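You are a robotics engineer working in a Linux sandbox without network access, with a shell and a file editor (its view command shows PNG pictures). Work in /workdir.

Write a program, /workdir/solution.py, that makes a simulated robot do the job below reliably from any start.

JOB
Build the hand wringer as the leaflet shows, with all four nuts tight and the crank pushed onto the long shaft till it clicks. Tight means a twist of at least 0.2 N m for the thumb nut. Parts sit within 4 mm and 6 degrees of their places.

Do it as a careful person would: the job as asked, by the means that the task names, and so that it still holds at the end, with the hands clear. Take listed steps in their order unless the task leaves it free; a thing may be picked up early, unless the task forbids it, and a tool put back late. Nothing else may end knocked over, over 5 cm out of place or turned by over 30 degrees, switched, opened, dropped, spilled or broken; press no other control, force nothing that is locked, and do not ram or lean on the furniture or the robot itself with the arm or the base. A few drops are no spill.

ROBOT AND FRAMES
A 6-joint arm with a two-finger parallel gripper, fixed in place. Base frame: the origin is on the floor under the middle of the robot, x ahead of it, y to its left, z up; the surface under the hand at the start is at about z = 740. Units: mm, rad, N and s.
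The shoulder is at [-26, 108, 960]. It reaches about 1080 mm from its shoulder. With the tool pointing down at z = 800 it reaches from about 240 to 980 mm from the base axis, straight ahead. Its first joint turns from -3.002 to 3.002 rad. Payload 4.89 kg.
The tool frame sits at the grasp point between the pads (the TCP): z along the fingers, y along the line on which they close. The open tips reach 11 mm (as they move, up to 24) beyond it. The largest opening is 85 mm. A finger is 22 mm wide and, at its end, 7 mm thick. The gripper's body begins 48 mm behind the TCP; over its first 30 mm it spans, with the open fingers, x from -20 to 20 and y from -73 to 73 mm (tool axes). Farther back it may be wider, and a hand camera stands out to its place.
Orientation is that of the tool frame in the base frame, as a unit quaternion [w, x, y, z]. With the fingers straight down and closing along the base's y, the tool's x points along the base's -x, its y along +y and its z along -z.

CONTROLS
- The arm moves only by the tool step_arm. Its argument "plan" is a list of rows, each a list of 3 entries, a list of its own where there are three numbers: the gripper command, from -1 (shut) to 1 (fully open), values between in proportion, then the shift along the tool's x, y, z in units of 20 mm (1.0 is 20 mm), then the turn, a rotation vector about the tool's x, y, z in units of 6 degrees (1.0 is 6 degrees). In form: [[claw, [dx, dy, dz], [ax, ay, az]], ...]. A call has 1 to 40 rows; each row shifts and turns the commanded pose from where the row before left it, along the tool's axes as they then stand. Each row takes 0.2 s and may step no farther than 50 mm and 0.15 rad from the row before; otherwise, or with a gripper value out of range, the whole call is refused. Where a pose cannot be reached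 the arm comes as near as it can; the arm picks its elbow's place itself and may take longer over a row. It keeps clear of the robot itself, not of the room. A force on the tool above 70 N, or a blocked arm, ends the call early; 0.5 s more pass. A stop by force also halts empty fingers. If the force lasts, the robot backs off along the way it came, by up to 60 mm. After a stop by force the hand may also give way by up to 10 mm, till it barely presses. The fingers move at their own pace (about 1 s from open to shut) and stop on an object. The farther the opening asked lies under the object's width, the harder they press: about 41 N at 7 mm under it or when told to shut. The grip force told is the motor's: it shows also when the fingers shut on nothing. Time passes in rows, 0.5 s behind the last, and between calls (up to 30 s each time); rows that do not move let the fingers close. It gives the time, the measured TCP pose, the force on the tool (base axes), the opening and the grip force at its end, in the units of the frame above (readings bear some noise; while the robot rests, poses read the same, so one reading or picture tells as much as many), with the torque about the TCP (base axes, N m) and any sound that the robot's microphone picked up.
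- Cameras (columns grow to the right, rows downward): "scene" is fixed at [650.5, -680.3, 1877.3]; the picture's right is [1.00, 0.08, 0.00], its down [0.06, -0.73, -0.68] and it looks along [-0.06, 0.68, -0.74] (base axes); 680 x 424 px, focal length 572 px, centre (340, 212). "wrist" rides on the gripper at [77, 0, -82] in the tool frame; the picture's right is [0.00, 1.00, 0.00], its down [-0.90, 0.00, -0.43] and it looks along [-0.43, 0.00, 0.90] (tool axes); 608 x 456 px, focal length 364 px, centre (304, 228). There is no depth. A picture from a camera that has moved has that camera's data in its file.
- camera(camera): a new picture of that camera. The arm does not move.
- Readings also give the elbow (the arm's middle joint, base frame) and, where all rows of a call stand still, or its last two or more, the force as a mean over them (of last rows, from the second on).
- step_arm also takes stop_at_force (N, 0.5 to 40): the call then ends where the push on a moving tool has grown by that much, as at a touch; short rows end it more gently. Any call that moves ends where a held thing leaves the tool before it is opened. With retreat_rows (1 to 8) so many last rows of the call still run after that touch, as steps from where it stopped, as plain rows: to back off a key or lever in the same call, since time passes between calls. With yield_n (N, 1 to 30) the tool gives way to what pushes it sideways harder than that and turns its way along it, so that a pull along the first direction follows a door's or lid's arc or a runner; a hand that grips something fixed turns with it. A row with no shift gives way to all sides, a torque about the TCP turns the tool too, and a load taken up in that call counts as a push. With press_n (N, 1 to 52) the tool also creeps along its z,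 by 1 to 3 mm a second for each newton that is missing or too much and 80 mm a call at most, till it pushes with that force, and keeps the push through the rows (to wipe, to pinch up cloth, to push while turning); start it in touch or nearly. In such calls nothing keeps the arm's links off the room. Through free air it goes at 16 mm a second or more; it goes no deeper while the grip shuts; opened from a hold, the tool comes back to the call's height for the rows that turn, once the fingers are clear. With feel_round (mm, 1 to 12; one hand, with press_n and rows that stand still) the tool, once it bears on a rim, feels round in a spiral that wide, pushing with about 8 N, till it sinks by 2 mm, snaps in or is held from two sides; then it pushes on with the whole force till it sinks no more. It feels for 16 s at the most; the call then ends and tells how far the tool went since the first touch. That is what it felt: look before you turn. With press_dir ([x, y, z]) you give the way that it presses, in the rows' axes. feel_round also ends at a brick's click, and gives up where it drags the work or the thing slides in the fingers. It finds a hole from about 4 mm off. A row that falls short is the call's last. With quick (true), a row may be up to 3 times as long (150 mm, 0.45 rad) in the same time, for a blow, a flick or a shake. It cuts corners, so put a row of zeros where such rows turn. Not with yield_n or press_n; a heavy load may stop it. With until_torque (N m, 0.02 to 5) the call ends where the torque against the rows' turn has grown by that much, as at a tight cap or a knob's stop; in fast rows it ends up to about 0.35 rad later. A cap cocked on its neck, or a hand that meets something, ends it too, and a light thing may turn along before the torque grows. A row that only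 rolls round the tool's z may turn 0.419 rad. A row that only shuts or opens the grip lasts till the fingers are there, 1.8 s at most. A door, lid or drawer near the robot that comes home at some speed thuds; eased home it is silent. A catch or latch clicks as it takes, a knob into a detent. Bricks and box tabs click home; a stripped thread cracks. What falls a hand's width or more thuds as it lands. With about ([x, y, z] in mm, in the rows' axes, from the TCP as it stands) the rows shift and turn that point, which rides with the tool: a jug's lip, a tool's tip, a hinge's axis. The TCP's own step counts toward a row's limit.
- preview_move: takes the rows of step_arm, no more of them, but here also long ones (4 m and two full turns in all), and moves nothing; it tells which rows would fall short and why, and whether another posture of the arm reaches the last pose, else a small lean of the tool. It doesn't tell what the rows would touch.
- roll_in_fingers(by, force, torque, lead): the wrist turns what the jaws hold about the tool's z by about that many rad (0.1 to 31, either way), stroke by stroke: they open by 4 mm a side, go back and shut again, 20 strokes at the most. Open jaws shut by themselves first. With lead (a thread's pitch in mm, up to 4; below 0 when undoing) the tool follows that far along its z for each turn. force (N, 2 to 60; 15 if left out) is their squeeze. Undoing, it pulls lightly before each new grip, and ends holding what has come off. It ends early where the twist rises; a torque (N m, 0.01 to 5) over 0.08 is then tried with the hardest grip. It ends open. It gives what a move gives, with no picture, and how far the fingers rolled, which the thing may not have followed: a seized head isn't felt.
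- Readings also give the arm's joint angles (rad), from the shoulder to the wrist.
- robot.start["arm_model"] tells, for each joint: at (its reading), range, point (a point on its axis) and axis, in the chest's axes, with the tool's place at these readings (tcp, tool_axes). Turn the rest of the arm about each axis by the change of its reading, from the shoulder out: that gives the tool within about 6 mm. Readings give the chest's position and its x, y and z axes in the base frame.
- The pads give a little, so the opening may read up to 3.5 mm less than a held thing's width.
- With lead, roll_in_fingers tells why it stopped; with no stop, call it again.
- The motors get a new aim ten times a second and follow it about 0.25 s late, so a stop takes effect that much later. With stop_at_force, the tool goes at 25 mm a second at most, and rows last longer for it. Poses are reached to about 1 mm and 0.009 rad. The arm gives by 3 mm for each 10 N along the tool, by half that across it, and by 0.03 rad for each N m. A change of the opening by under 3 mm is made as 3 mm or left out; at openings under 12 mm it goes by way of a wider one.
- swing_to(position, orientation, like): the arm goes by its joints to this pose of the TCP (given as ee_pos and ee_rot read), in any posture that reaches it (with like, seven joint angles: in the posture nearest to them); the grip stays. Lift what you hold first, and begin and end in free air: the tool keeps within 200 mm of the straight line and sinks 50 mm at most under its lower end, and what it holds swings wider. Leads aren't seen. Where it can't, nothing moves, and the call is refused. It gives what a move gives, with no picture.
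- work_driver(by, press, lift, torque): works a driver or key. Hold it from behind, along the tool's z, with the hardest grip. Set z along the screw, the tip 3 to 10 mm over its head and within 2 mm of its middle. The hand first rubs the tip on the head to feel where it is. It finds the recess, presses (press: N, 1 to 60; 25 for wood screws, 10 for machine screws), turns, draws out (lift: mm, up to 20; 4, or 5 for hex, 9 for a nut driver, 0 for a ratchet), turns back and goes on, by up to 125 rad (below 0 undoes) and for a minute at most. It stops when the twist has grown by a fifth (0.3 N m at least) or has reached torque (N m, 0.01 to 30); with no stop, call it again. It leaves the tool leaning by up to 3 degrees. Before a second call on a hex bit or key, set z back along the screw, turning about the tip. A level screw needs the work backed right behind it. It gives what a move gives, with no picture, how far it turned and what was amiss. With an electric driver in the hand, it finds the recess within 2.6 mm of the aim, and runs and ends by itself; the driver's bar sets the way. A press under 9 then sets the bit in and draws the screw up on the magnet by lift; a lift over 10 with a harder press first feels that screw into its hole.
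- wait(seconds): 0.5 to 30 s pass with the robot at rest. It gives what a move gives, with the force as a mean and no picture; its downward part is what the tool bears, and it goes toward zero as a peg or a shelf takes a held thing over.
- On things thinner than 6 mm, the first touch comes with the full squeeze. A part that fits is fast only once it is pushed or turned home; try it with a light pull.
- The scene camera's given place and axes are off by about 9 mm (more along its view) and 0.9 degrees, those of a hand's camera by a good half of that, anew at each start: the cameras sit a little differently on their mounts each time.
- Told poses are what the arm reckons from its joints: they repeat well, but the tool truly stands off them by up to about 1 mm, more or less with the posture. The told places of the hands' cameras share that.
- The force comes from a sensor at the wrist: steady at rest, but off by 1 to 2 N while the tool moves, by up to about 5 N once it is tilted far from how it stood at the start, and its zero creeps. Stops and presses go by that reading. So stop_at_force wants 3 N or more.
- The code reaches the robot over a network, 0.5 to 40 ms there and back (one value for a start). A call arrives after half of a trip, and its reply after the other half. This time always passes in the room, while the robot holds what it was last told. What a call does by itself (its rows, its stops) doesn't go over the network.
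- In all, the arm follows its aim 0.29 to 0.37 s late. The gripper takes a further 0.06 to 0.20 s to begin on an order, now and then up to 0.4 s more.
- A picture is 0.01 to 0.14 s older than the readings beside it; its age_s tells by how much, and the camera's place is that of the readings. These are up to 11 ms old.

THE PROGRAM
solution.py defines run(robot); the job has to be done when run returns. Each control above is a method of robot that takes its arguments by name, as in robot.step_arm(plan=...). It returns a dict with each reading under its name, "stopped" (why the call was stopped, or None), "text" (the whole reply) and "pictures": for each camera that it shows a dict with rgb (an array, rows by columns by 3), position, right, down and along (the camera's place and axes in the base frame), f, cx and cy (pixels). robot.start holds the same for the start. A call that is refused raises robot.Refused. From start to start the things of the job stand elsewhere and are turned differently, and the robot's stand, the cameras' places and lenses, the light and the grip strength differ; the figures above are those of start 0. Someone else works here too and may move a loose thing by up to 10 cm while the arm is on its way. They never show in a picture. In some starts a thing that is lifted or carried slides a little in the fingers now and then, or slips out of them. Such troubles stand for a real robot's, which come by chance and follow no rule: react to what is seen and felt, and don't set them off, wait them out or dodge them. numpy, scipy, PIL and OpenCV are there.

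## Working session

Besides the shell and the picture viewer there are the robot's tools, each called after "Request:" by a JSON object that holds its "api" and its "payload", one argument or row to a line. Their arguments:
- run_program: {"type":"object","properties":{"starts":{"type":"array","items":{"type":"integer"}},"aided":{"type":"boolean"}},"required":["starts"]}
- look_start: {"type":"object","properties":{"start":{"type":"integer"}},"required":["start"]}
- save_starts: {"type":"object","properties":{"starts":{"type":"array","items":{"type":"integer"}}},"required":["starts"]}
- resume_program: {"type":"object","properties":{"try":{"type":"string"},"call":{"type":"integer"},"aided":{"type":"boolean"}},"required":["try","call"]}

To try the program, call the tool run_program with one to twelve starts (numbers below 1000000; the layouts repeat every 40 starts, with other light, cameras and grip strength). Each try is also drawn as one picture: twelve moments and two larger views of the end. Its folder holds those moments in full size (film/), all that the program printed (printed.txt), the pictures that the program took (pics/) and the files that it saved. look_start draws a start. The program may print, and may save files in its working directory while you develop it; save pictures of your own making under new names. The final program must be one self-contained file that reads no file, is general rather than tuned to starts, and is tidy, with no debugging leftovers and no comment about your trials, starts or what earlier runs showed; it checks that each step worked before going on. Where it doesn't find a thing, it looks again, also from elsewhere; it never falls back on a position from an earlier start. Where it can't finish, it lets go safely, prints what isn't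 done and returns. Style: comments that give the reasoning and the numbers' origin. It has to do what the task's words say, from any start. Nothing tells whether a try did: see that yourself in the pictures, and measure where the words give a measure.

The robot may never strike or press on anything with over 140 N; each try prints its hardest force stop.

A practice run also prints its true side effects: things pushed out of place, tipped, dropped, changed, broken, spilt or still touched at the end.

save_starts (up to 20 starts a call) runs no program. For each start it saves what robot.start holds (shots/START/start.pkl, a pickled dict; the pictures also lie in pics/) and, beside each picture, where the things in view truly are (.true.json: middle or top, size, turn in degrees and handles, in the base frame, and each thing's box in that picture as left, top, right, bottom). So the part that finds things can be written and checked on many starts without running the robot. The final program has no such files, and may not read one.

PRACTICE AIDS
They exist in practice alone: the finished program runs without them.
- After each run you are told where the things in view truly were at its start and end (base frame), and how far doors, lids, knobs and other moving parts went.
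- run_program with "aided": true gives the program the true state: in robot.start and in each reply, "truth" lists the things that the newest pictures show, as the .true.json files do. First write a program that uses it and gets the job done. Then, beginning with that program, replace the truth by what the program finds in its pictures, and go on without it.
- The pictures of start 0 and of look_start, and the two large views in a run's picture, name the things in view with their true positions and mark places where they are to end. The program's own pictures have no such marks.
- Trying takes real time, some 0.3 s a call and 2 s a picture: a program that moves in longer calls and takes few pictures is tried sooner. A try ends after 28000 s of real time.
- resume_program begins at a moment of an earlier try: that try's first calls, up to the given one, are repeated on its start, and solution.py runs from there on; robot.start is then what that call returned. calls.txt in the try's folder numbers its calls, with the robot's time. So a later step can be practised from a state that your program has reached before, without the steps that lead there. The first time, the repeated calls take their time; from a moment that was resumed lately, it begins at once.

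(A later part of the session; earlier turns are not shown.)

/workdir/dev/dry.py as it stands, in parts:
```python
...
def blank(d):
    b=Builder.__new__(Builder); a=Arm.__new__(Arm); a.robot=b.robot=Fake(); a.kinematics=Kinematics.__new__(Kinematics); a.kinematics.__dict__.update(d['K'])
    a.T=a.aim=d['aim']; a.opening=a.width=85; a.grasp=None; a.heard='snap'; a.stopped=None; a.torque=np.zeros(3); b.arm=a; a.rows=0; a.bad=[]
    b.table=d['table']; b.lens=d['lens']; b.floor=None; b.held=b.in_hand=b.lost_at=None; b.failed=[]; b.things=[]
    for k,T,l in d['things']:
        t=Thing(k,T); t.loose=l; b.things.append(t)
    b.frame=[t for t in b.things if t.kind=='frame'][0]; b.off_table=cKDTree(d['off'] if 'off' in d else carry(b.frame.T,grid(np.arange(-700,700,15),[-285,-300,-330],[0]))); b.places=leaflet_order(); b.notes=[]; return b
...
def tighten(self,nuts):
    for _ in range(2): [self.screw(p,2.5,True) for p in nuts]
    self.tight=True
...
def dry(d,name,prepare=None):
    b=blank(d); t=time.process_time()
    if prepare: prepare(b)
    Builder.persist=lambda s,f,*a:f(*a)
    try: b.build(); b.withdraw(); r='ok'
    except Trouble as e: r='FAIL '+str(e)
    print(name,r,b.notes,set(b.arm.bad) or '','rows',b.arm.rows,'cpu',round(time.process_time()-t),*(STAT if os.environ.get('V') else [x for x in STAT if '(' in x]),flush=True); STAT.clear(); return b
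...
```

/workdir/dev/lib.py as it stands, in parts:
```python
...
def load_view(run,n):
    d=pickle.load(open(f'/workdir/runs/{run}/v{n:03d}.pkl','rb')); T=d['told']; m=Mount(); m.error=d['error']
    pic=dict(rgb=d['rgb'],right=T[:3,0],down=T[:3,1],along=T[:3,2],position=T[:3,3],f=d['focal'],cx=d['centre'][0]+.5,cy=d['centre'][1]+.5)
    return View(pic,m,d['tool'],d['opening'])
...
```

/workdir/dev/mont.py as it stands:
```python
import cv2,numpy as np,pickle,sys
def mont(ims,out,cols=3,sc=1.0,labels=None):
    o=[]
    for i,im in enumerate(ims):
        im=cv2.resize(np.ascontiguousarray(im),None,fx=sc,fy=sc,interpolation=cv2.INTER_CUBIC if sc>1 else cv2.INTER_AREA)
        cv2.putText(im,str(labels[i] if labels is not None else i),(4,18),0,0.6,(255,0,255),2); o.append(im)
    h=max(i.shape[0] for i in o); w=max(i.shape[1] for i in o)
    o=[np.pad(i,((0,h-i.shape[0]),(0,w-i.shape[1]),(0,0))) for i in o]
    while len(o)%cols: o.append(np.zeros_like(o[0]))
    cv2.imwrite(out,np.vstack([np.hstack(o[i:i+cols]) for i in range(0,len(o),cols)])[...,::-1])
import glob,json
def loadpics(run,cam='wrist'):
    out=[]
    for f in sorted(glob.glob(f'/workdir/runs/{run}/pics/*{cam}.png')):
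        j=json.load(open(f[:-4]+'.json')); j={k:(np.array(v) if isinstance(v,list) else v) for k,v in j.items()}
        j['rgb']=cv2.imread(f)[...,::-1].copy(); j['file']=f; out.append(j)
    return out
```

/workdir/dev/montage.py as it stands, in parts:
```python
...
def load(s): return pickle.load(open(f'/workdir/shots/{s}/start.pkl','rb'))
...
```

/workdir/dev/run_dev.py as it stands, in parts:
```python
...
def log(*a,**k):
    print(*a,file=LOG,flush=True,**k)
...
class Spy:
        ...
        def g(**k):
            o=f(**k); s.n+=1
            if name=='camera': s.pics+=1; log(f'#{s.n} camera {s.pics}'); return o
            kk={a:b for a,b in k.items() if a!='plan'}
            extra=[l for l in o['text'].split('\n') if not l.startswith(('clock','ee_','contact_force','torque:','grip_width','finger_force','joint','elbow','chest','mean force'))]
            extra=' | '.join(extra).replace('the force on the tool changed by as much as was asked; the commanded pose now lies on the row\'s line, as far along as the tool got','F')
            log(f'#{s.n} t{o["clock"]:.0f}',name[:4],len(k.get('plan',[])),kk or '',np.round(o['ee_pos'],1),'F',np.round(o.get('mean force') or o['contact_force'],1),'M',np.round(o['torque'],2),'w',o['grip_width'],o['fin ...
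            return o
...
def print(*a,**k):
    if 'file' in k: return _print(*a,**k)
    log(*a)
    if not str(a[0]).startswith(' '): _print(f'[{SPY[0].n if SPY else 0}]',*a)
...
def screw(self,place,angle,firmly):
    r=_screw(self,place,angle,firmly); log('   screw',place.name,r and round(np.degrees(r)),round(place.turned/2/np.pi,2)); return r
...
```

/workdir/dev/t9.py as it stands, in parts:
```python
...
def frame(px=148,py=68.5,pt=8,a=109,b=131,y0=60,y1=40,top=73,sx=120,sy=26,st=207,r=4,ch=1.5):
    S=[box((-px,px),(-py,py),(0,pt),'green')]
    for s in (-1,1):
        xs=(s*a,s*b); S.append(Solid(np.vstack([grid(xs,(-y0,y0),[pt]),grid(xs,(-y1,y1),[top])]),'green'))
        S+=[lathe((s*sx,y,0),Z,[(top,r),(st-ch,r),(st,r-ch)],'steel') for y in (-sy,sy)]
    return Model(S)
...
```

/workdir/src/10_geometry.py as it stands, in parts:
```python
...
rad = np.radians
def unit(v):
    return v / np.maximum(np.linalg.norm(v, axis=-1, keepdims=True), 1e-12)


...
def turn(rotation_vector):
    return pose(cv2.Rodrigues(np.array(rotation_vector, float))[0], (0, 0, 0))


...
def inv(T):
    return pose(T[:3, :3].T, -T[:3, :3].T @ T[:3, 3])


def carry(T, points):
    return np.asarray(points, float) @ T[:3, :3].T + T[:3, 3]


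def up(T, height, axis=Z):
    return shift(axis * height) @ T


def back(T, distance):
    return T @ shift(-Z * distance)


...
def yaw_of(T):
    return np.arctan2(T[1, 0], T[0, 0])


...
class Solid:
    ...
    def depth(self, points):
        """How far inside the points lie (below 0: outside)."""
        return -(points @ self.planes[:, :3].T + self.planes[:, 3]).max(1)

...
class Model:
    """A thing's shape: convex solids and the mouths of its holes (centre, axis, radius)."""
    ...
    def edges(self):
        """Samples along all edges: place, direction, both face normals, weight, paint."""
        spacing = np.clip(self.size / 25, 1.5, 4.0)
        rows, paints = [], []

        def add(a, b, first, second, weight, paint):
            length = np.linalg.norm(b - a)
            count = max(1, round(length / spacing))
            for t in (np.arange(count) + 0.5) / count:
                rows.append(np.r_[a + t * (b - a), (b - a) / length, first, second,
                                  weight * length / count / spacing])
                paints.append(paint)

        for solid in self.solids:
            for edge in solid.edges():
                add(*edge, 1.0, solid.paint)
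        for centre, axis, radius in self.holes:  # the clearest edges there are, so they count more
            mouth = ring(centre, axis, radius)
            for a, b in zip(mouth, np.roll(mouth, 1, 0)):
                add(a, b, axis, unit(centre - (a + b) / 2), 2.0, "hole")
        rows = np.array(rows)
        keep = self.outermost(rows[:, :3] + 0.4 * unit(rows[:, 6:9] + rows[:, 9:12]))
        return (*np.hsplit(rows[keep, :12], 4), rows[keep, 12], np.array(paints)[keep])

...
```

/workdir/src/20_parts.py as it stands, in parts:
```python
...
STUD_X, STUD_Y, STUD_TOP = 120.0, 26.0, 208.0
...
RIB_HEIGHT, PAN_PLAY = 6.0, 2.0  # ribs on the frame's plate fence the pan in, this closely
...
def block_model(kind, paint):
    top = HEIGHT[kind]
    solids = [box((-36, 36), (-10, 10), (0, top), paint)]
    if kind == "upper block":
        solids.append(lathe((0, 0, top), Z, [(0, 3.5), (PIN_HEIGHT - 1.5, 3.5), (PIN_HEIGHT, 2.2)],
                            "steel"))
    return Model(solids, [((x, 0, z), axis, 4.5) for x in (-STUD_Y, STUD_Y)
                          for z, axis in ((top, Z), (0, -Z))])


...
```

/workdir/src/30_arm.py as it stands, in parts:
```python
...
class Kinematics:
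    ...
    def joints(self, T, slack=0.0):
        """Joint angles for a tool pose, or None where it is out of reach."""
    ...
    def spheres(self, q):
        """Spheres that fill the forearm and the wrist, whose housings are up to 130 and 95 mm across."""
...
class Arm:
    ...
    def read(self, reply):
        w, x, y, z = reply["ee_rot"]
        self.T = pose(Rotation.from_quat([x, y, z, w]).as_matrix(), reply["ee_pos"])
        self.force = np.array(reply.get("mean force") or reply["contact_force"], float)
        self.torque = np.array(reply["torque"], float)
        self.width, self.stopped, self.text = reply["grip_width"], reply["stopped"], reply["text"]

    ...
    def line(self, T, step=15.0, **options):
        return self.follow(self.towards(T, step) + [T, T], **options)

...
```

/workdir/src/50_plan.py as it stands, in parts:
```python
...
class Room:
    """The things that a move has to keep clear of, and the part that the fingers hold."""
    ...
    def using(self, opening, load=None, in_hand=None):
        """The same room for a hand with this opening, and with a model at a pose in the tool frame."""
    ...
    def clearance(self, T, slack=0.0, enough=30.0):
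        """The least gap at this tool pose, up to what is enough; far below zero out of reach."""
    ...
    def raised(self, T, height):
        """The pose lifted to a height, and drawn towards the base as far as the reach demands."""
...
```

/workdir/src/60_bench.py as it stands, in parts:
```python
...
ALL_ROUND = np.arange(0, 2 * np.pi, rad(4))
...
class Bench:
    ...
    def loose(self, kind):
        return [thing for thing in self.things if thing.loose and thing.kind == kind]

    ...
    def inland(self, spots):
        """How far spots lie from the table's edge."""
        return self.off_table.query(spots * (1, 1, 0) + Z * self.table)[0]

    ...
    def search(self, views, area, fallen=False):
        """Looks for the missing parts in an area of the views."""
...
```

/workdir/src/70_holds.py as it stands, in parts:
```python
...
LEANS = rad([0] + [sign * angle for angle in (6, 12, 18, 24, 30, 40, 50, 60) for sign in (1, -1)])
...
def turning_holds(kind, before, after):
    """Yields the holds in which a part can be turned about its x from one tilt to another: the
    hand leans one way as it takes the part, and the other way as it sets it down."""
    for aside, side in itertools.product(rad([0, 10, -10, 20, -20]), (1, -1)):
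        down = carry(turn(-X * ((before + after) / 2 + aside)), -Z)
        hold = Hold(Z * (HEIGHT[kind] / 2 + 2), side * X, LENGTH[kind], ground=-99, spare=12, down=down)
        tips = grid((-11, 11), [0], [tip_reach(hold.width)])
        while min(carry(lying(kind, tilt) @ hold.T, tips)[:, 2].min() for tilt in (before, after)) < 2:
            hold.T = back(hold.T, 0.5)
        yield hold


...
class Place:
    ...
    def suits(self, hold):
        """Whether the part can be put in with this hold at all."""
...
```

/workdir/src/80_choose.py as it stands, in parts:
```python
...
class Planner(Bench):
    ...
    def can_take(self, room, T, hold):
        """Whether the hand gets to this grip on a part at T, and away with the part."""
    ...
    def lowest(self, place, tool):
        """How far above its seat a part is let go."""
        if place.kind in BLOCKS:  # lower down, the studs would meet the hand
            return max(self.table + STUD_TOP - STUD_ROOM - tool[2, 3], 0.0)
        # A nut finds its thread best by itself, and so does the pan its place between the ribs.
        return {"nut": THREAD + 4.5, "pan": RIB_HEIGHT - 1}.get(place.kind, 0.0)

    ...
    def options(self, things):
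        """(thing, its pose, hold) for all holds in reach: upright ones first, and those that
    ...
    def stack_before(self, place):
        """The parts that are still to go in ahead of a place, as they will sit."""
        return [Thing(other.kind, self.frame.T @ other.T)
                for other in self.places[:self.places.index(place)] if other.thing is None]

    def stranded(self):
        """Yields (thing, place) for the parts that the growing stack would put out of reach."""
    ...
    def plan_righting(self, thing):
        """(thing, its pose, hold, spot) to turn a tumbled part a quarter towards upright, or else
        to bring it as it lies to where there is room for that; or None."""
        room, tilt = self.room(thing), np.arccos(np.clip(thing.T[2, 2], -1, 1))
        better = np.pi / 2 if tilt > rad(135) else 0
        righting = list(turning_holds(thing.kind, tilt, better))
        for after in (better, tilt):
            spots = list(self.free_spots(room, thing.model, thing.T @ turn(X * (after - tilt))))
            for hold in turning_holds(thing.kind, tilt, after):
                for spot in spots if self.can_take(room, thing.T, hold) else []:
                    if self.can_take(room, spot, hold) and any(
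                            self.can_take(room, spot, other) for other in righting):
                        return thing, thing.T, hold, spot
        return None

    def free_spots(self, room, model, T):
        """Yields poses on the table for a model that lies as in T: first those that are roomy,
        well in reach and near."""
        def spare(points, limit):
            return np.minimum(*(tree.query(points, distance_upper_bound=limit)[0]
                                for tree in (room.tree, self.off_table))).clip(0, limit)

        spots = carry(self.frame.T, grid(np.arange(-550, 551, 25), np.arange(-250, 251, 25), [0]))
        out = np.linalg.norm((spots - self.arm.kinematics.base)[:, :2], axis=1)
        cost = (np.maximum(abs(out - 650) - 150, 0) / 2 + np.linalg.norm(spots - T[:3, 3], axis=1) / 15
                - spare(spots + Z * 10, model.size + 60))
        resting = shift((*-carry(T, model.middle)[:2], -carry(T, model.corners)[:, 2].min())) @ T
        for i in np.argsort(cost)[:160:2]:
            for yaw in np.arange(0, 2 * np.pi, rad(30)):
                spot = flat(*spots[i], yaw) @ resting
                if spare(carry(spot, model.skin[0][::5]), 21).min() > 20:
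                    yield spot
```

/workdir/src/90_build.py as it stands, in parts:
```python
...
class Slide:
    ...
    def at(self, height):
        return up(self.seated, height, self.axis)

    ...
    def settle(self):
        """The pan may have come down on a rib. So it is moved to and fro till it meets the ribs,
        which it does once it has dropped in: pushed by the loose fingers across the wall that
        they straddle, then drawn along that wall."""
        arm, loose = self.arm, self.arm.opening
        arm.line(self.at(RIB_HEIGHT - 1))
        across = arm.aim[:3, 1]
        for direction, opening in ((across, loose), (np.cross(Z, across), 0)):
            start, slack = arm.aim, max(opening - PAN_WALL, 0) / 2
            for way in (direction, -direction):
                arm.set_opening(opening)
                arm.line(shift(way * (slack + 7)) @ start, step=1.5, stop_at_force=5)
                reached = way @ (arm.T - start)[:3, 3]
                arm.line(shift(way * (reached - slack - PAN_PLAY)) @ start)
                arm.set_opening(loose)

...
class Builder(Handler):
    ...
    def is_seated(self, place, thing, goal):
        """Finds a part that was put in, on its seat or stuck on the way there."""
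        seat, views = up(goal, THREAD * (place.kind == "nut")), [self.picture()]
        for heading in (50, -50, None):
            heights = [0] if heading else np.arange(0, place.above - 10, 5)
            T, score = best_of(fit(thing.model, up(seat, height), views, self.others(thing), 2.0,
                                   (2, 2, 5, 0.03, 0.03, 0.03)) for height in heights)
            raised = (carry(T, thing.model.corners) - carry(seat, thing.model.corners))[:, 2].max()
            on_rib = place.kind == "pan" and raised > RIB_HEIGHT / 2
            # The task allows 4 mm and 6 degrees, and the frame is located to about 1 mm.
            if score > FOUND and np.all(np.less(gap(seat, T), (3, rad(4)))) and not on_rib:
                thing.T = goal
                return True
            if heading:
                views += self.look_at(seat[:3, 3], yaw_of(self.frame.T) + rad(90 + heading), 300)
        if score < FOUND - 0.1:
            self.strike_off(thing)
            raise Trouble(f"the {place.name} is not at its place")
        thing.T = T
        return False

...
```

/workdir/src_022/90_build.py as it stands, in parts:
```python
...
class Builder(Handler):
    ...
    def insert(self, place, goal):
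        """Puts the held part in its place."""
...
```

```bash
cd /workdir && cat > dev/sub.py <<'PY'
def sub(path, old, new, count=1):
    s=open(path).read(); assert s.count(old)>=1, (path, old); open(path,'w').write(s.replace(old,new,count))
PY
python - <<'PY'
import sys; sys.path.insert(0,'dev')
from sub import sub
sub('src/80_choose.py','"pan": RIB_HEIGHT - 1}','"pan": RIB_HEIGHT}')
sub('src/90_build.py','''        arm, loose = self.arm, self.arm.opening
        arm.line(self.at(RIB_HEIGHT - 1))
        across = arm.aim[:3, 1]
''','''        arm, loose, across = self.arm, self.arm.opening, self.seated[:3, 1]
''')
sub('src/90_build.py','''            raised = (carry(T, thing.model.corners) - carry(seat, thing.model.corners))[:, 2].max()
            on_rib = place.kind == "pan" and raised > RIB_HEIGHT / 2
''','''            raised = (carry(T, thing.model.corners) - carry(seat, thing.model.corners))[:, 2]
            on_rib = place.kind == "pan" and max(raised.max(), np.ptp(raised)) > RIB_HEIGHT / 2
''')
PY
grep -n "TAKE lower" -A3 runs/023_start77/log.txt | head; ls runs/023_start77/pics | head
```

```text
64:  TAKE lower block [-153. -193.    0.] lean 0 across [0. 1. 0.] cost 0.0
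65-#50 t140 step 17  [523.1 455.7 843.7] F [0.9 0.6 0.5] M [-0.09  0.13  0.  ] w 36.1 0.1  err [ 0.1 -0.1  0.1] [ 0.1 -0.2 -0. ]
66-#51 camera 14
67-      fit 14 ['lower block'] 0.81 d [-0.09  0.03  0.  ] [-0.   -0.   -0.06]
--
86:  TAKE lower block [-152. -192.    0.] lean 0 across [-0. -1. -0.] cost 0.0
87-#64 t173 step 16  [524.5 455.2 843.6] F [0.3 1.  0.5] M [-0.14  0.    0.01] w 36.1 0.0  err [ 0.1 -0.3 -0. ] [-0.2  0.1  0.1]
88-#65 camera 18
89-      fit 18 ['lower block'] 0.81 d [-0.07 -0.15 -0.  ] [ 0.   -0.   -0.05]
--
000_scene.json
000_scene.png
000_wrist.json
000_wrist.png
002_wrist.json
002_wrist.png
005_wrist.json
005_wrist.png
007_wrist.json
007_wrist.png
```

```bash
cd /workdir && export OMP_NUM_THREADS=1 && python - <<'PY'
import sys; sys.path.insert(0,'dev')
from lib import *
ims=[]
for n in (14,15,16,17,18,19):
    v=load_view('023_start77',n); ims.append(cv2.resize(v.rgb,None,fx=1,fy=1))
mont(ims,'view/a.png',3)
PY
sed -n 64,100p runs/023_start77/log.txt | cut -c1-220
```

```text
  TAKE lower block [-153. -193.    0.] lean 0 across [0. 1. 0.] cost 0.0
#50 t140 step 17  [523.1 455.7 843.7] F [0.9 0.6 0.5] M [-0.09  0.13  0.  ] w 36.1 0.1  err [ 0.1 -0.1  0.1] [ 0.1 -0.2 -0. ]
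#51 camera 14
      fit 14 ['lower block'] 0.81 d [-0.09  0.03  0.  ] [-0.   -0.   -0.06]
      fit 14 ['lower block'] 0.84 d [ 0.06 -0.17  0.  ] [0.   0.   0.08]
      fit 14 ['middle block'] 0.79 d [-0.19 -0.22  0.  ] [-0.   -0.   -0.29]
      fit 14 ['buffer'] 0.84 d [-0.07 -0.21  0.  ] [0.   0.   0.42]
      fit 14 ['nut'] 0.84 d [ 0.11 -0.21 -0.  ] [0.   0.   0.54]
#52 t142 step 5  [523.3 455.7 798.8] F [1.2 0.6 0.3] M [-0.11  0.18  0.02] w 36.1 0.0  err [0.2 0.  0.1] [-0.1 -0.1  0. ]
#53 t145 step 10 {'stop_at_force': 8} [523.2 455.9 768.3] F [0.1 0.5 0.4] M [-0.07  0.01  0.01] w 36.1 0.1  err [ 0.1  0.2 -0.2] [-0.1 -0.1  0. ]
#54 t147 step 1  [523.2 456.  768.4] F [0.1 0.6 0.4] M [-0.07 -0.03  0.01] w 20.1 32.7  err [ 0.1  0.2 -0.1] [-0.1 -0.1  0. ]
#55 t148 step 3  [523.2 456.  768.4] F [0.1 0.6 0.4] M [-0.06 -0.01  0.01] w 20.1 32.2  err [ 0.1  0.2 -0.1] [-0.1 -0.1  0. ]
#56 t150 step 8  [523.1 456.  804.5] F [0.3 0.3 0.2] M [-0.05  0.05 -0.02] w 10.6 0.1 stopped in row 7: the held thing left the tool; the commanded pose is now the measured one Trying again, since the part has left the f
#57 t153 step 7 {'stop_at_force': 10} [523.  455.7 844.5] F [ 1.  -0.1  0.2] M [ 0.03  0.13 -0.01] w 10.6 0.0  err [-0.  -0.1  0. ] [-0.  0. -0.]
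===== left lower block
#58 t157 step 16  [499.6 470.2 974.2] F [ 0.8  0.  -0.3] M [ 0.02  0.11 -0.01] w 85.1 0.1  err [-0.  0.  0.] [-0.   0.1 -0. ]
#59 camera 15
#60 t161 step 16  [503.  436.3 973.6] F [0.9 1.1 0.4] M [-0.16  0.11 -0.01] w 85.1 0.0  err [-0.1 -0.2 -0.4] [ 0.3 -0.2  0.1]
#61 camera 16
#62 t166 step 16  [536.  432.5 973.9] F [0.4 0.6 0.3] M [-0.09  0.03 -0.02] w 85.1 0.0  err [-0.1  0.7 -0.2] [ 0.1 -0.2 -0.1]
#63 camera 17
looked for ['lower block'] pics 15 17 found [('lower block', [-152.0, -192.0, 0.0], 0)] missing []
  TAKE lower block [-152. -192.    0.] lean 0 across [-0. -1. -0.] cost 0.0
#64 t173 step 16  [524.5 455.2 843.6] F [0.3 1.  0.5] M [-0.14  0.    0.01] w 36.1 0.0  err [ 0.1 -0.3 -0. ] [-0.2  0.1  0.1]
#65 camera 18
      fit 18 ['lower block'] 0.81 d [-0.07 -0.15 -0.  ] [ 0.   -0.   -0.05]
      fit 18 ['middle block'] 0.79 d [-0.1  -0.22 -0.  ] [ 0.   -0.   -0.06]
      fit 18 ['buffer'] 0.84 d [ 0.04 -0.18  0.  ] [-0.    0.    0.22]
      fit 18 ['nut'] 0.84 d [ 0.04 -0.16  0.  ] [ 0.02 -0.01 -3.2 ]
      fit 18 ['lower block'] 0.84 d [ 0.02 -0.18  0.  ] [-0.    0.    0.06]
#66 t176 step 5  [523.7 455.6 798.4] F [0.4 0.3 0.6] M [-0.04  0.05  0.01] w 36.1 0.1  err [-0.6  0.1 -0.2] [-0.1 -0.2 -0.1]
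#67 t178 step 10 {'stop_at_force': 8} [524.3 456.  769.2] F [-0.2  0.4  0.3] M [-0.07 -0.07  0.01] w 36.1 0.1  err [-0.1  0.3  0.4] [-0.1 -0.1 -0.1]
#68 t180 step 1  [524.3 456.  769.2] F [-0.3  0.5  0.3] M [-0.03 -0.07  0.01] w 20.1 32.2  err [-0.1  0.3  0.4] [-0.1 -0.1 -0.1]
#69 t182 step 3  [524.3 456.  769.2] F [-0.3  0.5  0.3] M [-0.04 -0.08  0.01] w 20.1 32.3  err [-0.1  0.2  0.3] [-0.1 -0.1 -0.1]
#70 t184 step 7  [523.7 455.8 803.6] F [0.6 0.  0.1] M [-0.02  0.04 -0.01] w 20.1 32.2  err [-0.7  0.2 -0. ] [-0.1 -0.1 -0.1]
#71 t191 step 31  [705.  591.4 994.3] F [-0.7  0.   0.8] M [ 0.05 -0.17  0.01] w 20.1 32.7  err [ 0.  -0.2  0.7] [-0.2  0.1  0.3]
#72 camera 19
```

View /workdir/view/a.png

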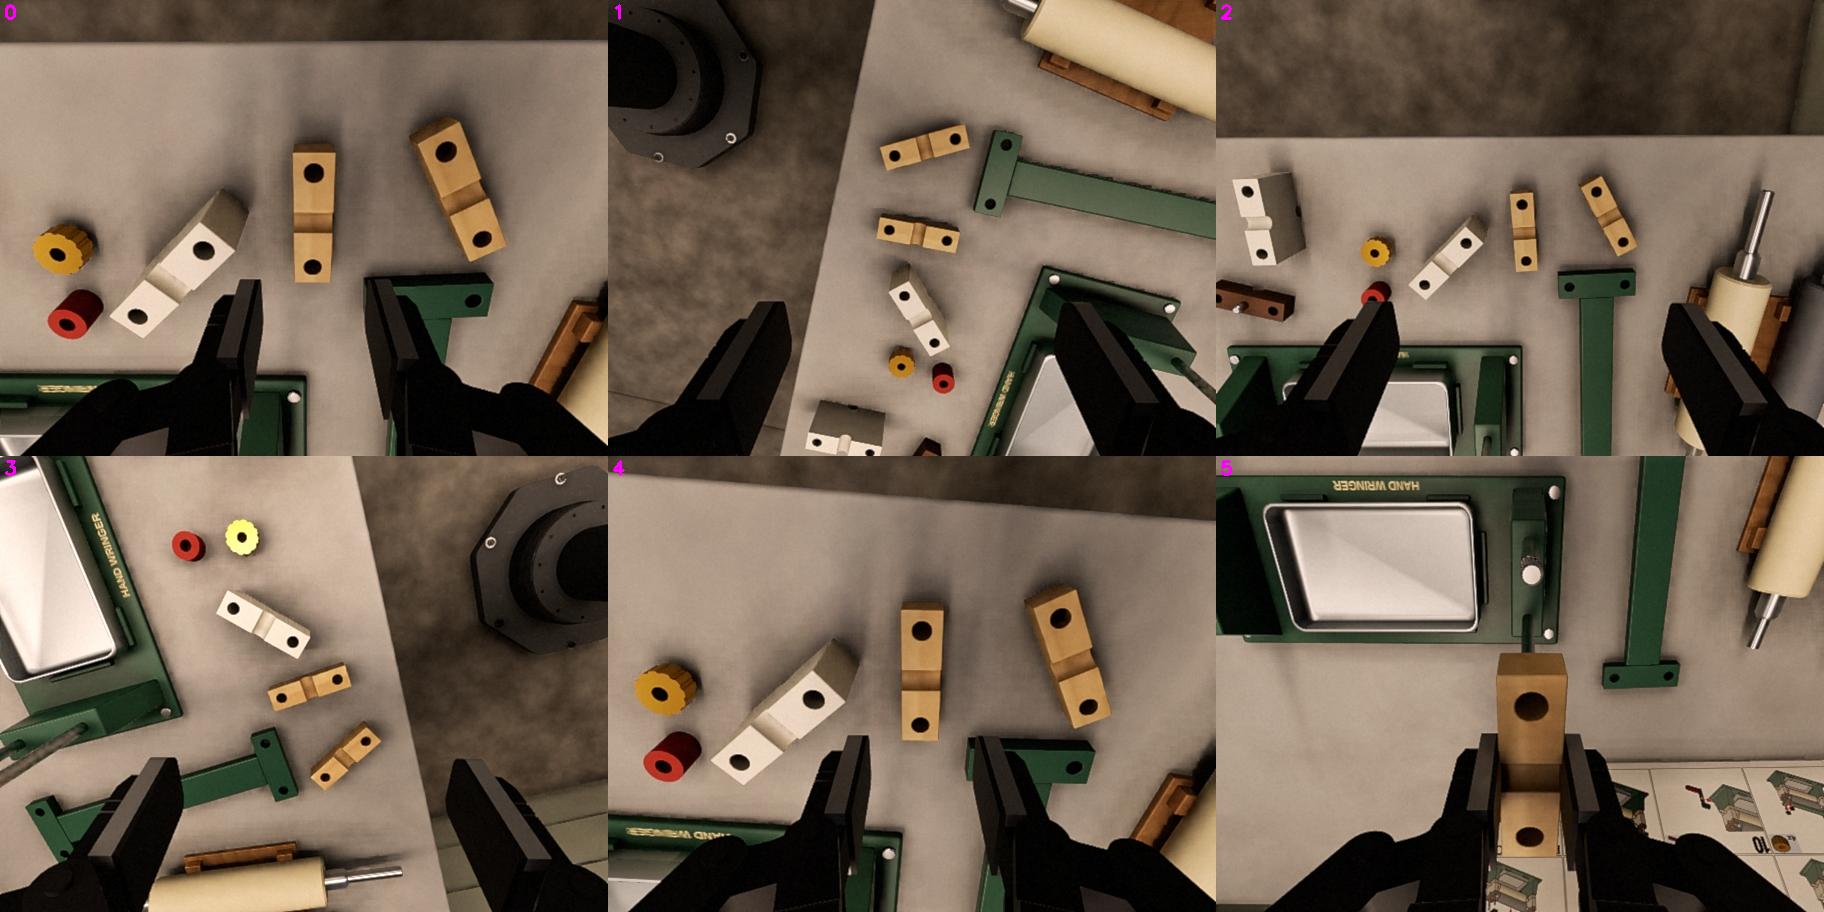

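```bash
cd /workdir && python - <<'PY'
import sys; sys.path.insert(0,'dev')
from sub import sub
sub('src/20_parts.py','''    return Model(solids, [((x, 0, z), axis, 4.5) for x in (-STUD_Y, STUD_Y)
                          for z, axis in ((top, Z), (0, -Z))])
''','''    holes = [((x, 0, z), axis, 4.5) for x in (-STUD_Y, STUD_Y) for z, axis in ((top, Z), (0, -Z))]
    if kind == "lower block":  # only its half bore tells which way up it belongs
        holes += [((0, side * 10, top), side * Y, 6.0) for side in (-1, 1)]
    return Model(solids, holes)
''')
sub('src/10_geometry.py','''                add(a, b, axis, unit(centre - (a + b) / 2), 2.0, "hole")
''','''                if any(solid.depth(np.array([a, b])).min() > -0.2 for solid in self.solids):
                    add(a, b, axis, unit(centre - (a + b) / 2), 2.0, "hole")
''')
sub('src/70_holds.py','''    for aside, side in itertools.product(rad([0, 10, -10, 20, -20]), (1, -1)):
        down =''','''    for aside, side in itertools.product(LEANS[abs(LEANS) + abs(before - after) / 2 < rad(70)], (1, -1)):
        down =''')
sub('src/80_choose.py','''        better = np.pi / 2 if tilt > rad(135) else 0
        righting = list(turning_holds(thing.kind, tilt, better))
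        for after in (better, tilt):
            spots = list(self.free_spots(room, thing.model, thing.T @ turn(X * (after - tilt))))
            for hold in turning_holds(thing.kind, tilt, after):
                for spot in spots if self.can_take(room, thing.T, hold) else []:
                    if self.can_take(room, spot, hold) and any(
                            self.can_take(room, spot, other) for other in righting):
                        return thing, thing.T, hold, spot
        return None
''','''        # A nut that lies on its head may be tipped over to any side.
        better, yaws = (np.pi / 2, ALL_ROUND[::5]) if tilt > rad(135) else (0, [0])
        poses = [thing.T @ turn(Z * yaw) for yaw in yaws]
        righting = list(turning_holds(thing.kind, tilt, better))
        for after in (better, tilt):
            spots = list(self.free_spots(room, thing.model, thing.T @ turn(X * (after - tilt))))
            for hold in turning_holds(thing.kind, tilt, after):
                T = next((T for T in poses if self.can_take(room, T, hold)), None)
                for spot in [] if T is None else spots:
                    if self.can_take(room, spot, hold) and any(
                            self.can_take(room, spot, other) for other in righting):
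                        return thing, T, hold, spot
        return None
''')
sub('src/80_choose.py','''        """Yields poses on the table for a model that lies as in T: first those that are roomy,
        well in reach and near."""''','''        """Yields poses on the table for a model that lies as in T: first those that are roomy,
        well in reach, far from the table's edge and near."""''')
sub('src/80_choose.py','''                - spare(spots + Z * 10, model.size + 60))''','''                + np.maximum(150 - self.inland(spots), 0) / 3 - spare(spots + Z * 10, model.size + 60))''')
sub('dev/dry.py','''    for _ in range(2): [self.screw(p,2.5,True) for p in nuts]''','''    for _ in range(2): [self.screw(p,1.75,True) for p in nuts]''')
sub('dev/dry.py',"a.torque=np.zeros(3);","a.torque=np.zeros(3); a.force=np.zeros(3);")
PY
export OMP_NUM_THREADS=1 OPENBLAS_NUM_THREADS=1
ls layouts | head -50 | tr '\n' ' '
(for i in $(seq 0 2 39); do python dev/dry.py layouts/t$i.pkl; done > /tmp/dry_a.txt 2>&1 &)
(for i in $(seq 1 2 39); do python dev/dry.py layouts/t$i.pkl; done > /tmp/dry_b.txt 2>&1 &)
sleep 560; cat /tmp/dry_a.txt /tmp/dry_b.txt | cut -c1-260
```

```text
0.pkl 12.pkl 13.pkl 16.pkl 26.pkl 29.pkl 3.pkl 30.pkl 34.pkl 37.pkl 4.pkl 6.pkl t0.pkl t1.pkl t10.pkl t11.pkl t12.pkl t13.pkl t14.pkl t15.pkl t16.pkl t17.pkl t18.pkl t19.pkl t2.pkl t20.pkl t21.pkl t22.pkl t23.pkl t24.pkl t25.pkl t26.pkl t27.pkl t28.pkl t29.pkl t3.pkl t30.pkl t31.pkl t32.pkl t33.pkl t34.pkl t35.pkl t36.pkl t37.pkl t38.pkl t39.pkl t4.pkl t5.pkl t6.pkl t7.pkl layouts/t0.pkl ok []  rows 5633 cpu 31 41/10:130e204(2s) 30/13:90e202(3s) 32/15:130e405(2s) NOLOW(3s) NOLOW(3s)
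layouts/t2.pkl ok []  rows 5661 cpu 31 34/8:90e327(1s) 32/13:90e202(3s) 32/15:130e368(3s) 28/15:130e405(1s) 34/15:130e314(2s) 19/15:130e203(1s)
layouts/t4.pkl ok []  rows 5772 cpu 38 34/9:90e424(2s) 30/13:90e202(3s) NOLOW(3s) 34/15:130e415(2s) 36/15:130e314(2s) 29/15:130e192(1s) NOLOW(2s) NOLOW(2s)
layouts/t6.pkl ok ['top bar:6°']  rows 5575 cpu 35 30/13:90e202(3s) 28/14:130e405(1s) 46/15:130e447(3s) NOLOW(3s) NOLOW(3s) NOLOW(1s)
layouts/t8.pkl ok ['pan:0°']  rows 5612 cpu 27 34/10:130e204(2s) 33/16:170e197(2s) 26/16:170e128(4s) 23/18:250e285(1s)
layouts/t10.pkl ok ['pan:-30°', 'MOVE pan']  rows 5836 cpu 33 37/10:90e244(2s) 30/14:90e202(2s) 32/14:90e195(2s) 29/16:130e224(1s) 27/16:170e164(1s) NOLOW(2s)
layouts/t12.pkl FAIL no hold on the upper block is in reach []  rows 1736 cpu 25 31/13:170e407(2s) 30/13:90e202(2s) 36/15:130e317(2s) 28/16:130e405(1s) 30/15:130e267(3s)
layouts/t14.pkl ok []  rows 5617 cpu 30 27/17:170e504(2s) 30/13:90e202(2s) 44/17:130e438(3s) 32/15:130e405(2s) NOLOW(2s) 20/18:210e444(1s)
layouts/t16.pkl ok ['upper block:-40°', 'MOVE upper block', 'pan:-24°']  rows 5879 cpu 32 NOLOW(2s) 36/9:130e107(2s) NOLOW(2s) 26/15:130e165(2s) 24/15:130e223(1s) 23/18:250e285(1s) 34/16:170e281(1s)
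layouts/t18.pkl ok ['pan:12°', 'MOVE middle block', 'nut:-50°', 'MOVE nut']  rows 5865 cpu 33 NOLOW(2s) 26/15:130e165(2s) 21/15:130e224(1s) NOLOW(1s) 23/18:250e284(1s) 23/18:170e189(1s)
layouts/t20.pkl ok ['pan:-50°', 'span150/-6']  rows 6098 cpu 27 NOLOW(3s) 30/17:210e206(1s) NOLOW(3s)
layouts/t22.pkl ok ['MOVE pan', 'middle block:6°', 'MOVE middle block']  rows 5864 cpu 33 37/10:90e244(2s) 30/13:90e202(1s) 38/17:130e197(3s) 28/17:130e405(1s) NOLOW(2s) 18/17:170e189(2s)
layouts/t24.pkl ok [] {'reach'} rows 5614 cpu 21 34/15:130e405(1s) 25/15:130e193(1s)
layouts/t26.pkl ok ['pan:-50°']  rows 5614 cpu 32 39/10:130e116(2s) 26/15:130e165(2s) 28/15:130e224(1s) 22/18:250e284(1s) NOLOW(1s)
layouts/t28.pkl ok []  rows 5577 cpu 24 29/9:90e327(1s) 30/13:90e202(1s) 34/15:130e318(2s) 28/14:130e405(1s)
layouts/t30.pkl ok ['pan:12°', 'middle block:50°', 'MOVE middle block', 'span100/-6']  rows 6363 cpu 24 NOLOW(2s) NOLOW(1s)
layouts/t32.pkl ok []  rows 5504 cpu 31 39/10:130e107(2s) 30/13:90e202(2s) 27/15:170e442(4s) 18/14:90e191(2s) 24/15:130e198(2s)
layouts/t1.pkl ok []  rows 5735 cpu 32 41/11:170e67(3s) 30/13:90e202(2s) 30/15:130e318(2s) 32/14:130e405(1s) 38/15:130e366(1s) 29/15:130e192(1s) 24/15:130e203(1s)
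layouts/t3.pkl ok ['pan:18°']  rows 5619 cpu 31 NOLOW(4s) 31/13:90e202(2s) NOLOW(1s) 34/15:130e268(2s) 38/15:90e375(1s) 32/15:130e316(2s) 36/16:170e345(2s)
layouts/t5.pkl ok ['MOVE middle block', 'MOVE upper block']  rows 5804 cpu 37 NOLOW(2s) 31/13:90e202(2s) NOLOW(3s) 32/14:130e405(2s) NOLOW(3s) 40/14:90e425(1s) 36/14:90e186(2s)
layouts/t7.pkl ok []  rows 5653 cpu 28 29/13:90e202(2s) 32/16:130e406(2s) 24/16:130e224(2s) 24/18:170e190(2s)
layouts/t9.pkl ok []  rows 5588 cpu 31 40/9:130e107(2s) 30/13:90e202(2s) 32/16:130e405(1s) 28/15:130e223(2s) 24/17:170e189(3s) NOLOW(2s)
layouts/t11.pkl ok [] {'reach'} rows 5551 cpu 35 37/10:130e367(2s) 36/14:130e415(2s) NOLOW(3s) 36/17:130e368(2s) 26/15:130e316(2s) NOLOW(3s) NOLOW(2s) 26/14:90e199(1s)
layouts/t13.pkl ok ['buffer:-40°', 'MOVE buffer', 'pan:12°']  rows 5865 cpu 23 43/12:130e204(2s)
layouts/t15.pkl ok ['pan:-6°']  rows 5672 cpu 27 30/14:90e202(1s) 28/16:170e128(3s) 37/19:170e165(2s)
layouts/t17.pkl ok ['MOVE upper block']  rows 5758 cpu 32 NOLOW(2s) 30/13:90e202(2s) 36/16:90e381(1s) 32/17:130e405(2s) 32/15:130e316(2s) 36/16:170e280(2s) NOLOW(1s)
layouts/t19.pkl ok []  rows 5592 cpu 26 33/11:130e367(2s) 30/13:90e202(2s) 38/13:90e368(1s) 38/17:130e437(2s) 16/15:130e202(1s)
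layouts/t21.pkl ok ['buffer:60°', 'MOVE buffer', 'pan:-24°', 'MOVE lower block']  rows 5977 cpu 34 41/10:130e107(2s) NOLOW(1s) 29/13:90e202(2s) 38/15:90e375(1s) 26/15:130e315(2s) 26/15:130e224(2s) 34/15:130e344(1s)
layouts/t23.pkl ok []  rows 5632 cpu 36 39/10:130e107(2s) 30/13:90e202(2s) NOLOW(3s) 28/16:130e405(1s) NOLOW(2s) NOLOW(2s) 34/17:170e189(3s) 26/15:130e202(2s)
layouts/t25.pkl ok ['MOVE middle block']  rows 5703 cpu 35 NOLOW(2s) 29/13:90e202(2s) 32/16:130e405(1s) NOLOW(4s) 32/15:130e314(2s) 32/15:130e345(1s) 34/15:130e174(2s)
layouts/t27.pkl ok []  rows 5619 cpu 30 29/13:90e202(2s) 30/15:130e317(2s) 36/16:130e367(2s) 32/17:130e405(2s) 21/17:170e189(2s) 34/15:130e202(1s)
layouts/t29.pkl ok ['upper block:-30°', 'MOVE upper block', 'pan:0°', 'span130/-12']  rows 6328 cpu 24 37/13:130e204(1s) 26/16:130e165(1s) 22/18:250e282(1s)
layouts/t31.pkl ok []  rows 5610 cpu 31 30/13:90e202(2s) 36/15:130e367(2s) 38/14:90e368(1s) 34/15:130e267(2s) 34/15:130e223(2s) 24/17:170e189(3s) 22/15:130e202(1s)
layouts/t33.pkl ok ['MOVE upper block']  rows 5780 cpu 33 26/13:90e202(3s) NOLOW(4s) 34/15:130e415(3s) 24/15:130e203(1s)
```

```bash
cd /workdir && export OMP_NUM_THREADS=1 OPENBLAS_NUM_THREADS=1; sleep 100; tail -n 3 /tmp/dry_a.txt /tmp/dry_b.txt | cut -c1-200; cat dev/top.py; cat > dev/t40.py <<'PY'
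from dry import *
b=dry(pickle.load(open('/workdir/layouts/t12.pkl','rb')),'t12')
F=b.frame.T
print('base',carry(inv(F),b.arm.kinematics.base))
for t in b.things: print(t.kind,t.loose,np.round((inv(F)@t.T)[:3,3]),round(np.degrees(yaw_of(inv(F)@t.T))))
place=[p for p in b.places if not p.done][0]; print(place.name)
for th in b.loose(place.kind):
    room=b.room(th); opts=b.options([th]); print(len(opts),sum(b.can_take(room,T,h) for _,T,h in opts))
    for _,T,h in opts:
        if place.suits(h) and h.cost<0.25:
            r=room.using(h.width+8)
            print(np.degrees(h.lean).round(),h.across,h.cost,b.can_take(room,T,h),[[round(r.clearance(up(g@h.T,z)),1) for z in np.linspace(b.lowest(place,g@h.T),place.above,5)] for g in place.poses(F)])
PY
cd dev && python t40.py
```

```text
==> /tmp/dry_a.txt <==
layouts/t34.pkl ok []  rows 5672 cpu 36 37/11:130e204(3s) 30/13:90e202(3s) NOLOW(3s) 32/13:90e202(4s) 32/15:130e314(2s) 29/15:130e192(2s) 20/18:170e189(2s) 40/15:130e203(1s)
layouts/t36.pkl ok ['pan:-30°', 'MOVE pan', 'buffer:0°']  rows 5756 cpu 32 33/10:130e107(3s) 30/14:90e202(1s) 26/15:130e165(2s) 28/15:130e224(1s) 32/16:170e164(1s)
layouts/t38.pkl ok []  rows 5616 cpu 30 41/9:90e244(2s) 31/13:90e202(2s) 32/15:130e314(2s) 36/19:130e466(2s) NOLOW(1s)

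==> /tmp/dry_b.txt <==
layouts/t35.pkl ok [] {'reach'} rows 5628 cpu 34 NOLOW(2s) 29/13:90e202(3s) 31/17:130e409(2s) 40/16:90e381(2s) 28/17:130e405(1s) 32/16:130e366(2s) 24/15:130e223(3s) 34/15:130e315(2s) 27/15:130e202(1s)
layouts/t37.pkl ok ['pan:18°', 'span110/-12']  rows 6150 cpu 24 NOLOW(3s) 32/15:90e195(1s) 34/17:170e164(1s)
layouts/t39.pkl ok []  rows 5535 cpu 30 27/13:90e202(2s) 26/14:130e165(4s) 34/15:130e266(2s) 20/15:130e222(2s) 32/18:170e190(2s)
from lib import *
def top(b,extra=(),sc=0.7):
    im=np.full((int(800*sc),int(1400*sc),3),255,np.uint8); Fi=inv(b.frame.T)
    f=lambda P:np.int32((carry(Fi,P)[...,:2]*(1,-1)+(700,420))*sc)
    for r in (400,600,800,900,1000): cv2.circle(im,tuple(f(b.arm.kinematics.base)),int(r*sc),(200,200,200)); 
    cv2.circle(im,tuple(f(b.arm.kinematics.base)),8,(0,0,0),-1)
    for p in f(b.off_table.data): cv2.circle(im,tuple(p),1,(0,200,200))
    for t in list(b.things)+list(extra):
        for s in t.model.solids: cv2.polylines(im,[cv2.convexHull(f(carry(t.T,s.points)))],True,(255,0,0) if t in extra else (0,0,255) if t.loose else (0,120,0))
        cv2.putText(im,t.kind[:5],tuple(f(t.middle)),0,0.35,(0,0,0))
    return im
t12 FAIL no hold on the upper block is in reach []  rows 1736 cpu 26 31/13:170e407(2s) 30/13:90e202(2s) 36/15:130e317(2s) 28/16:130e405(1s) 30/15:130e267(3s)
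base [ -56.63 -742.37  220.1 ]
lower block False [-120.    0.   75.] 90
middle block False [120.   0.  93.] -90
upper block True [ 86. 197.   0.] -171
buffer True [ 364. -196.    0.] 166
lower block False [120.   0.  75.] -90
middle block False [-120.    0.   93.] 90
upper block False [-120.    0.  137.] -90
buffer True [332. 213.   0.] -146
drive roller False [ 0.  0. 93.] 0
pressure roller False [  0.   0. 137.] 180
top bar True [-217.  -22.    0.] 85
pan False [0. 0. 8.] 0
nut True [ 248. -212.    0.] 120
nut True [214. -93.   0.] 159
nut True [ 317. -257.    0.] -160
nut True [465. -73.   0.] 130
frame False [0. 0. 0.] 0
crank True [269. -64.  11.] -86
cradle False [-332.  -43.    0.] -87
cradle False [-414.  -47.    0.] -87
leaflet False [-299.  227.    0.] 6
right upper block
196 0
```

```bash
cd /workdir/dev && export OMP_NUM_THREADS=1 OPENBLAS_NUM_THREADS=1; cat > t40.py <<'PY'
from dry import *
d=pickle.load(open('/workdir/layouts/t12.pkl','rb'))
b=blank(d)
F=b.frame.T
print([(t.kind,p.name) for t,p in b.stranded()])
th=[t for t in b.loose('upper block') if (inv(F)@t.T)[1,3]>150 and (inv(F)@t.T)[0,3]<100][0]
place=[p for p in b.places if p.kind=='upper block'][-1]
fixed=[t for t in b.things if not t.loose]
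for name,room in (('now',b.room(th)),('later',Room(b.arm.kinematics,fixed+b.stack_before(place),b.table))):
    ok=[(T,h) for _,T,h in b.options([th]) if b.can_take(room,T,h)]
    print(name,len(ok),[(np.degrees(h.lean).round(),round(h.cost,2)) for T,h in ok[:10]])
for _,T,h in b.options([th])[:14]:
    g=T@h.T; r=b.room(th).using(h.opening); q=b.arm.kinematics.joints(g); S=b.arm.kinematics.spheres(q)
    print(np.degrees(h.lean).round(),h.across,[round(r.clearance(back(g,x)),1) for x in (0,15,35,75)],(r.tree.query(S[:,:3])[0]-S[:,3]).round())
PY
python t40.py
```

```text
[('upper block', 'right upper block')]
now 0 []
later 0 []
-12.0 [1. 0. 0.] [np.float64(-17.3), np.float64(-3.6), np.float64(15.5), 30.0] [248. 227. 209. 175. 141. 107.  75.  44.  17.  -1.  -5.   1.  -1. -16. -17.  -4.  17.  16.  22.  39.  63.  89.]
12.0 [-1. -0. -0.] [np.float64(-17.3), np.float64(-3.6), np.float64(15.5), 30.0] [248. 227. 209. 175. 141. 107.  75.  44.  17.  -1.  -5.   1.  -1. -16. -17.  -4.  17.  16.  22.  39.  63.  89.]
-18.0 [1. 0. 0.] [np.float64(-30.1), np.float64(-15.7), np.float64(4.0), np.float64(15.4)] [278. 254. 229. 194. 160. 126.  93.  61.  31.   7.  -6.  -2.  -2. -19. -30. -19.   3.   7.   3.  15.  37.  64.]
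-30.0 [-0. -1. -0.] [np.float64(-21.4), np.float64(-9.9), np.float64(7.1), 30.0] [185. 166. 150. 139. 112.  79.  47.  18.  -4. -12. -21. -17.  24.  48.  73.  59.  40.  30.  53.  80. 109. 134.]
30.0 [0. 1. 0.] [np.float64(-21.4), np.float64(-9.9), np.float64(7.1), 30.0] [185. 166. 150. 139. 112.  79.  47.  18.  -4. -12. -21. -17.  24.  48.  73.  59.  40.  30.  53.  80. 109. 134.]
18.0 [-1. -0. -0.] [np.float64(-30.1), np.float64(-15.7), np.float64(4.0), 30.0] [278. 254. 229. 194. 160. 126.  93.  61.  31.   7.  -6.  -2.  -2. -19. -30. -19.   3.   7.   3.  15.  37.  64.]
-24.0 [1. 0. 0.] [np.float64(-35.9), np.float64(-34.9), np.float64(-19.1), np.float64(0.1)] [296. 270. 242. 208. 173. 139. 106.  74.  44.  18.   0.  -1.  -7. -29. -36. -17.  -0.   5.  -8.  -7.  12.  38.]
-30.0 [-0. -1. -0.] [np.float64(-21.4), np.float64(-9.9), np.float64(7.1), 30.0] [185. 166. 150. 139. 112.  79.  47.  18.  -4. -12. -21. -17.  24.  48.  73.  59.  40.  30.  53.  80. 109. 134.]
-12.0 [1. 0. 0.] [np.float64(-11.2), np.float64(2.7), np.float64(21.8), 30.0] [251. 230. 211. 177. 143. 110.  77.  47.  21.   3.  -1.   4.   3. -10. -11.   1.  20.  19.  25.  42.  66.  92.]
30.0 [0. 1. 0.] [np.float64(-21.4), np.float64(-9.9), np.float64(7.1), 30.0] [185. 166. 150. 139. 112.  79.  47.  18.  -4. -12. -21. -17.  24.  48.  73.  59.  40.  30.  53.  80. 109. 134.]
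24.0 [-1. -0. -0.] [np.float64(-35.9), np.float64(-34.9), np.float64(-19.1), np.float64(18.5)] [296. 270. 242. 208. 173. 139. 106.  74.  44.  18.   0.  -1.  -7. -29. -36. -17.  -0.   5.  -8.  -7.  12.  38.]
-40.0 [-0. -1. -0.] [np.float64(0.1), np.float64(-7.2), np.float64(-15.0), np.float64(-2.3)] [190. 168. 149. 135. 121.  89.  60.  35.  18.  12.   6.   8.  52.  70.  48.  28.  12.   0.  26.  55.  85. 115.]
-30.0 [1. 0. 0.] [np.float64(-48.3), np.float64(-42.1), np.float64(-29.5), np.float64(-12.5)] [306. 277. 250. 216. 182. 149. 116.  85.  55.  30.  13.   7.   1. -25. -48. -30.  -5.  -2.  -6. -22. -13.  12.]
12.0 [-1. -0. -0.] [np.float64(-11.2), np.float64(2.7), np.float64(21.8), 30.0] [251. 230. 211. 177. 143. 110.  77.  47.  21.   3.  -1.   4.   3. -10. -11.   1.  20.  19.  25.  42.  66.  92.]
```

```bash
cd /workdir && python - <<'PY'
import re,glob,numpy as np
for f in sorted(glob.glob('runs/02[123]_*/log.txt')):
    for l in open(f):
        m=re.search(r' F \[([^]]*)\]',l)
        if ('blocked' in l or 'above 70' in l or 'short' in l): print(f[5:17],l.strip()[:330])
PY
grep -n "" runs/023_start69/log.txt | tail -5 | cut -c1-250; cat runs/023_start69/printed.txt | tail -20
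```

```text
021_start4/l #730 t1843 step 8  [ 594.2 -444.1  873.2] F [-0.9 -0.2  0.7] M [ 0.01 -0.11 -0.08] w 32.0 0.0 out of reach, approached as far as the arm can: row 4 (row 4: joint 3 at its end (1 is at the shoulder); short by 8.0 mm and 0.0 rad) err [0. 0. 0.] [0. 0. 0.]
023_start69/ #20 t52 step 10 {'stop_at_force': 8} [843.4 549.3 787.7] F [ 0.4 -0.3 -0.6] M [ 0.03  0.   -0.02] w 85.2 0.1 the forearm leant on something, up to 84 N | hardest press of base, trunk or arm so far: 83 N | stops so far: 1 | stopped in row 6: the arm was blocked (forearm on something outside); the commanded pose is now the measure
023_start69/ #31 t79 step 10 {'stop_at_force': 8} [843.4 549.8 789.1] F [ 0.8  0.  -0.5] M [-0.01  0.05 -0.03] w 85.2 0.0 the forearm leant on something, up to 84 N | hardest press of base, trunk or arm so far: 84 N | stops so far: 2 | stopped in row 6: the arm was blocked (forearm on something outside); the commanded pose is now the measure
212:#146 camera 33
213:      fit 33 ['middle block'] 0.82 d [-0.37 -0.51 -0.95] [-0.31  0.2   0.17]
214:   check left middle block [ 0.6 -0.1  1. ] [ 0.1  0.4 -0.2] 0.82 views 1
215:STATE state5.pkl after call 146
216:===== right middle block
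[21] Trying again, since the fingers did not get hold of the upper block.
[27] looked for ['upper block'] pics 10 12 found [('upper block', [71.0, 117.0, 0.0], 0)] missing []
[32] Trying again, since the fingers did not get hold of the upper block.
[39] looked for ['upper block'] pics 14 16 found [('upper block', [71.0, 117.0, 0.0], 0)] missing []
[46] set down upper block [ -25. -200.]
```

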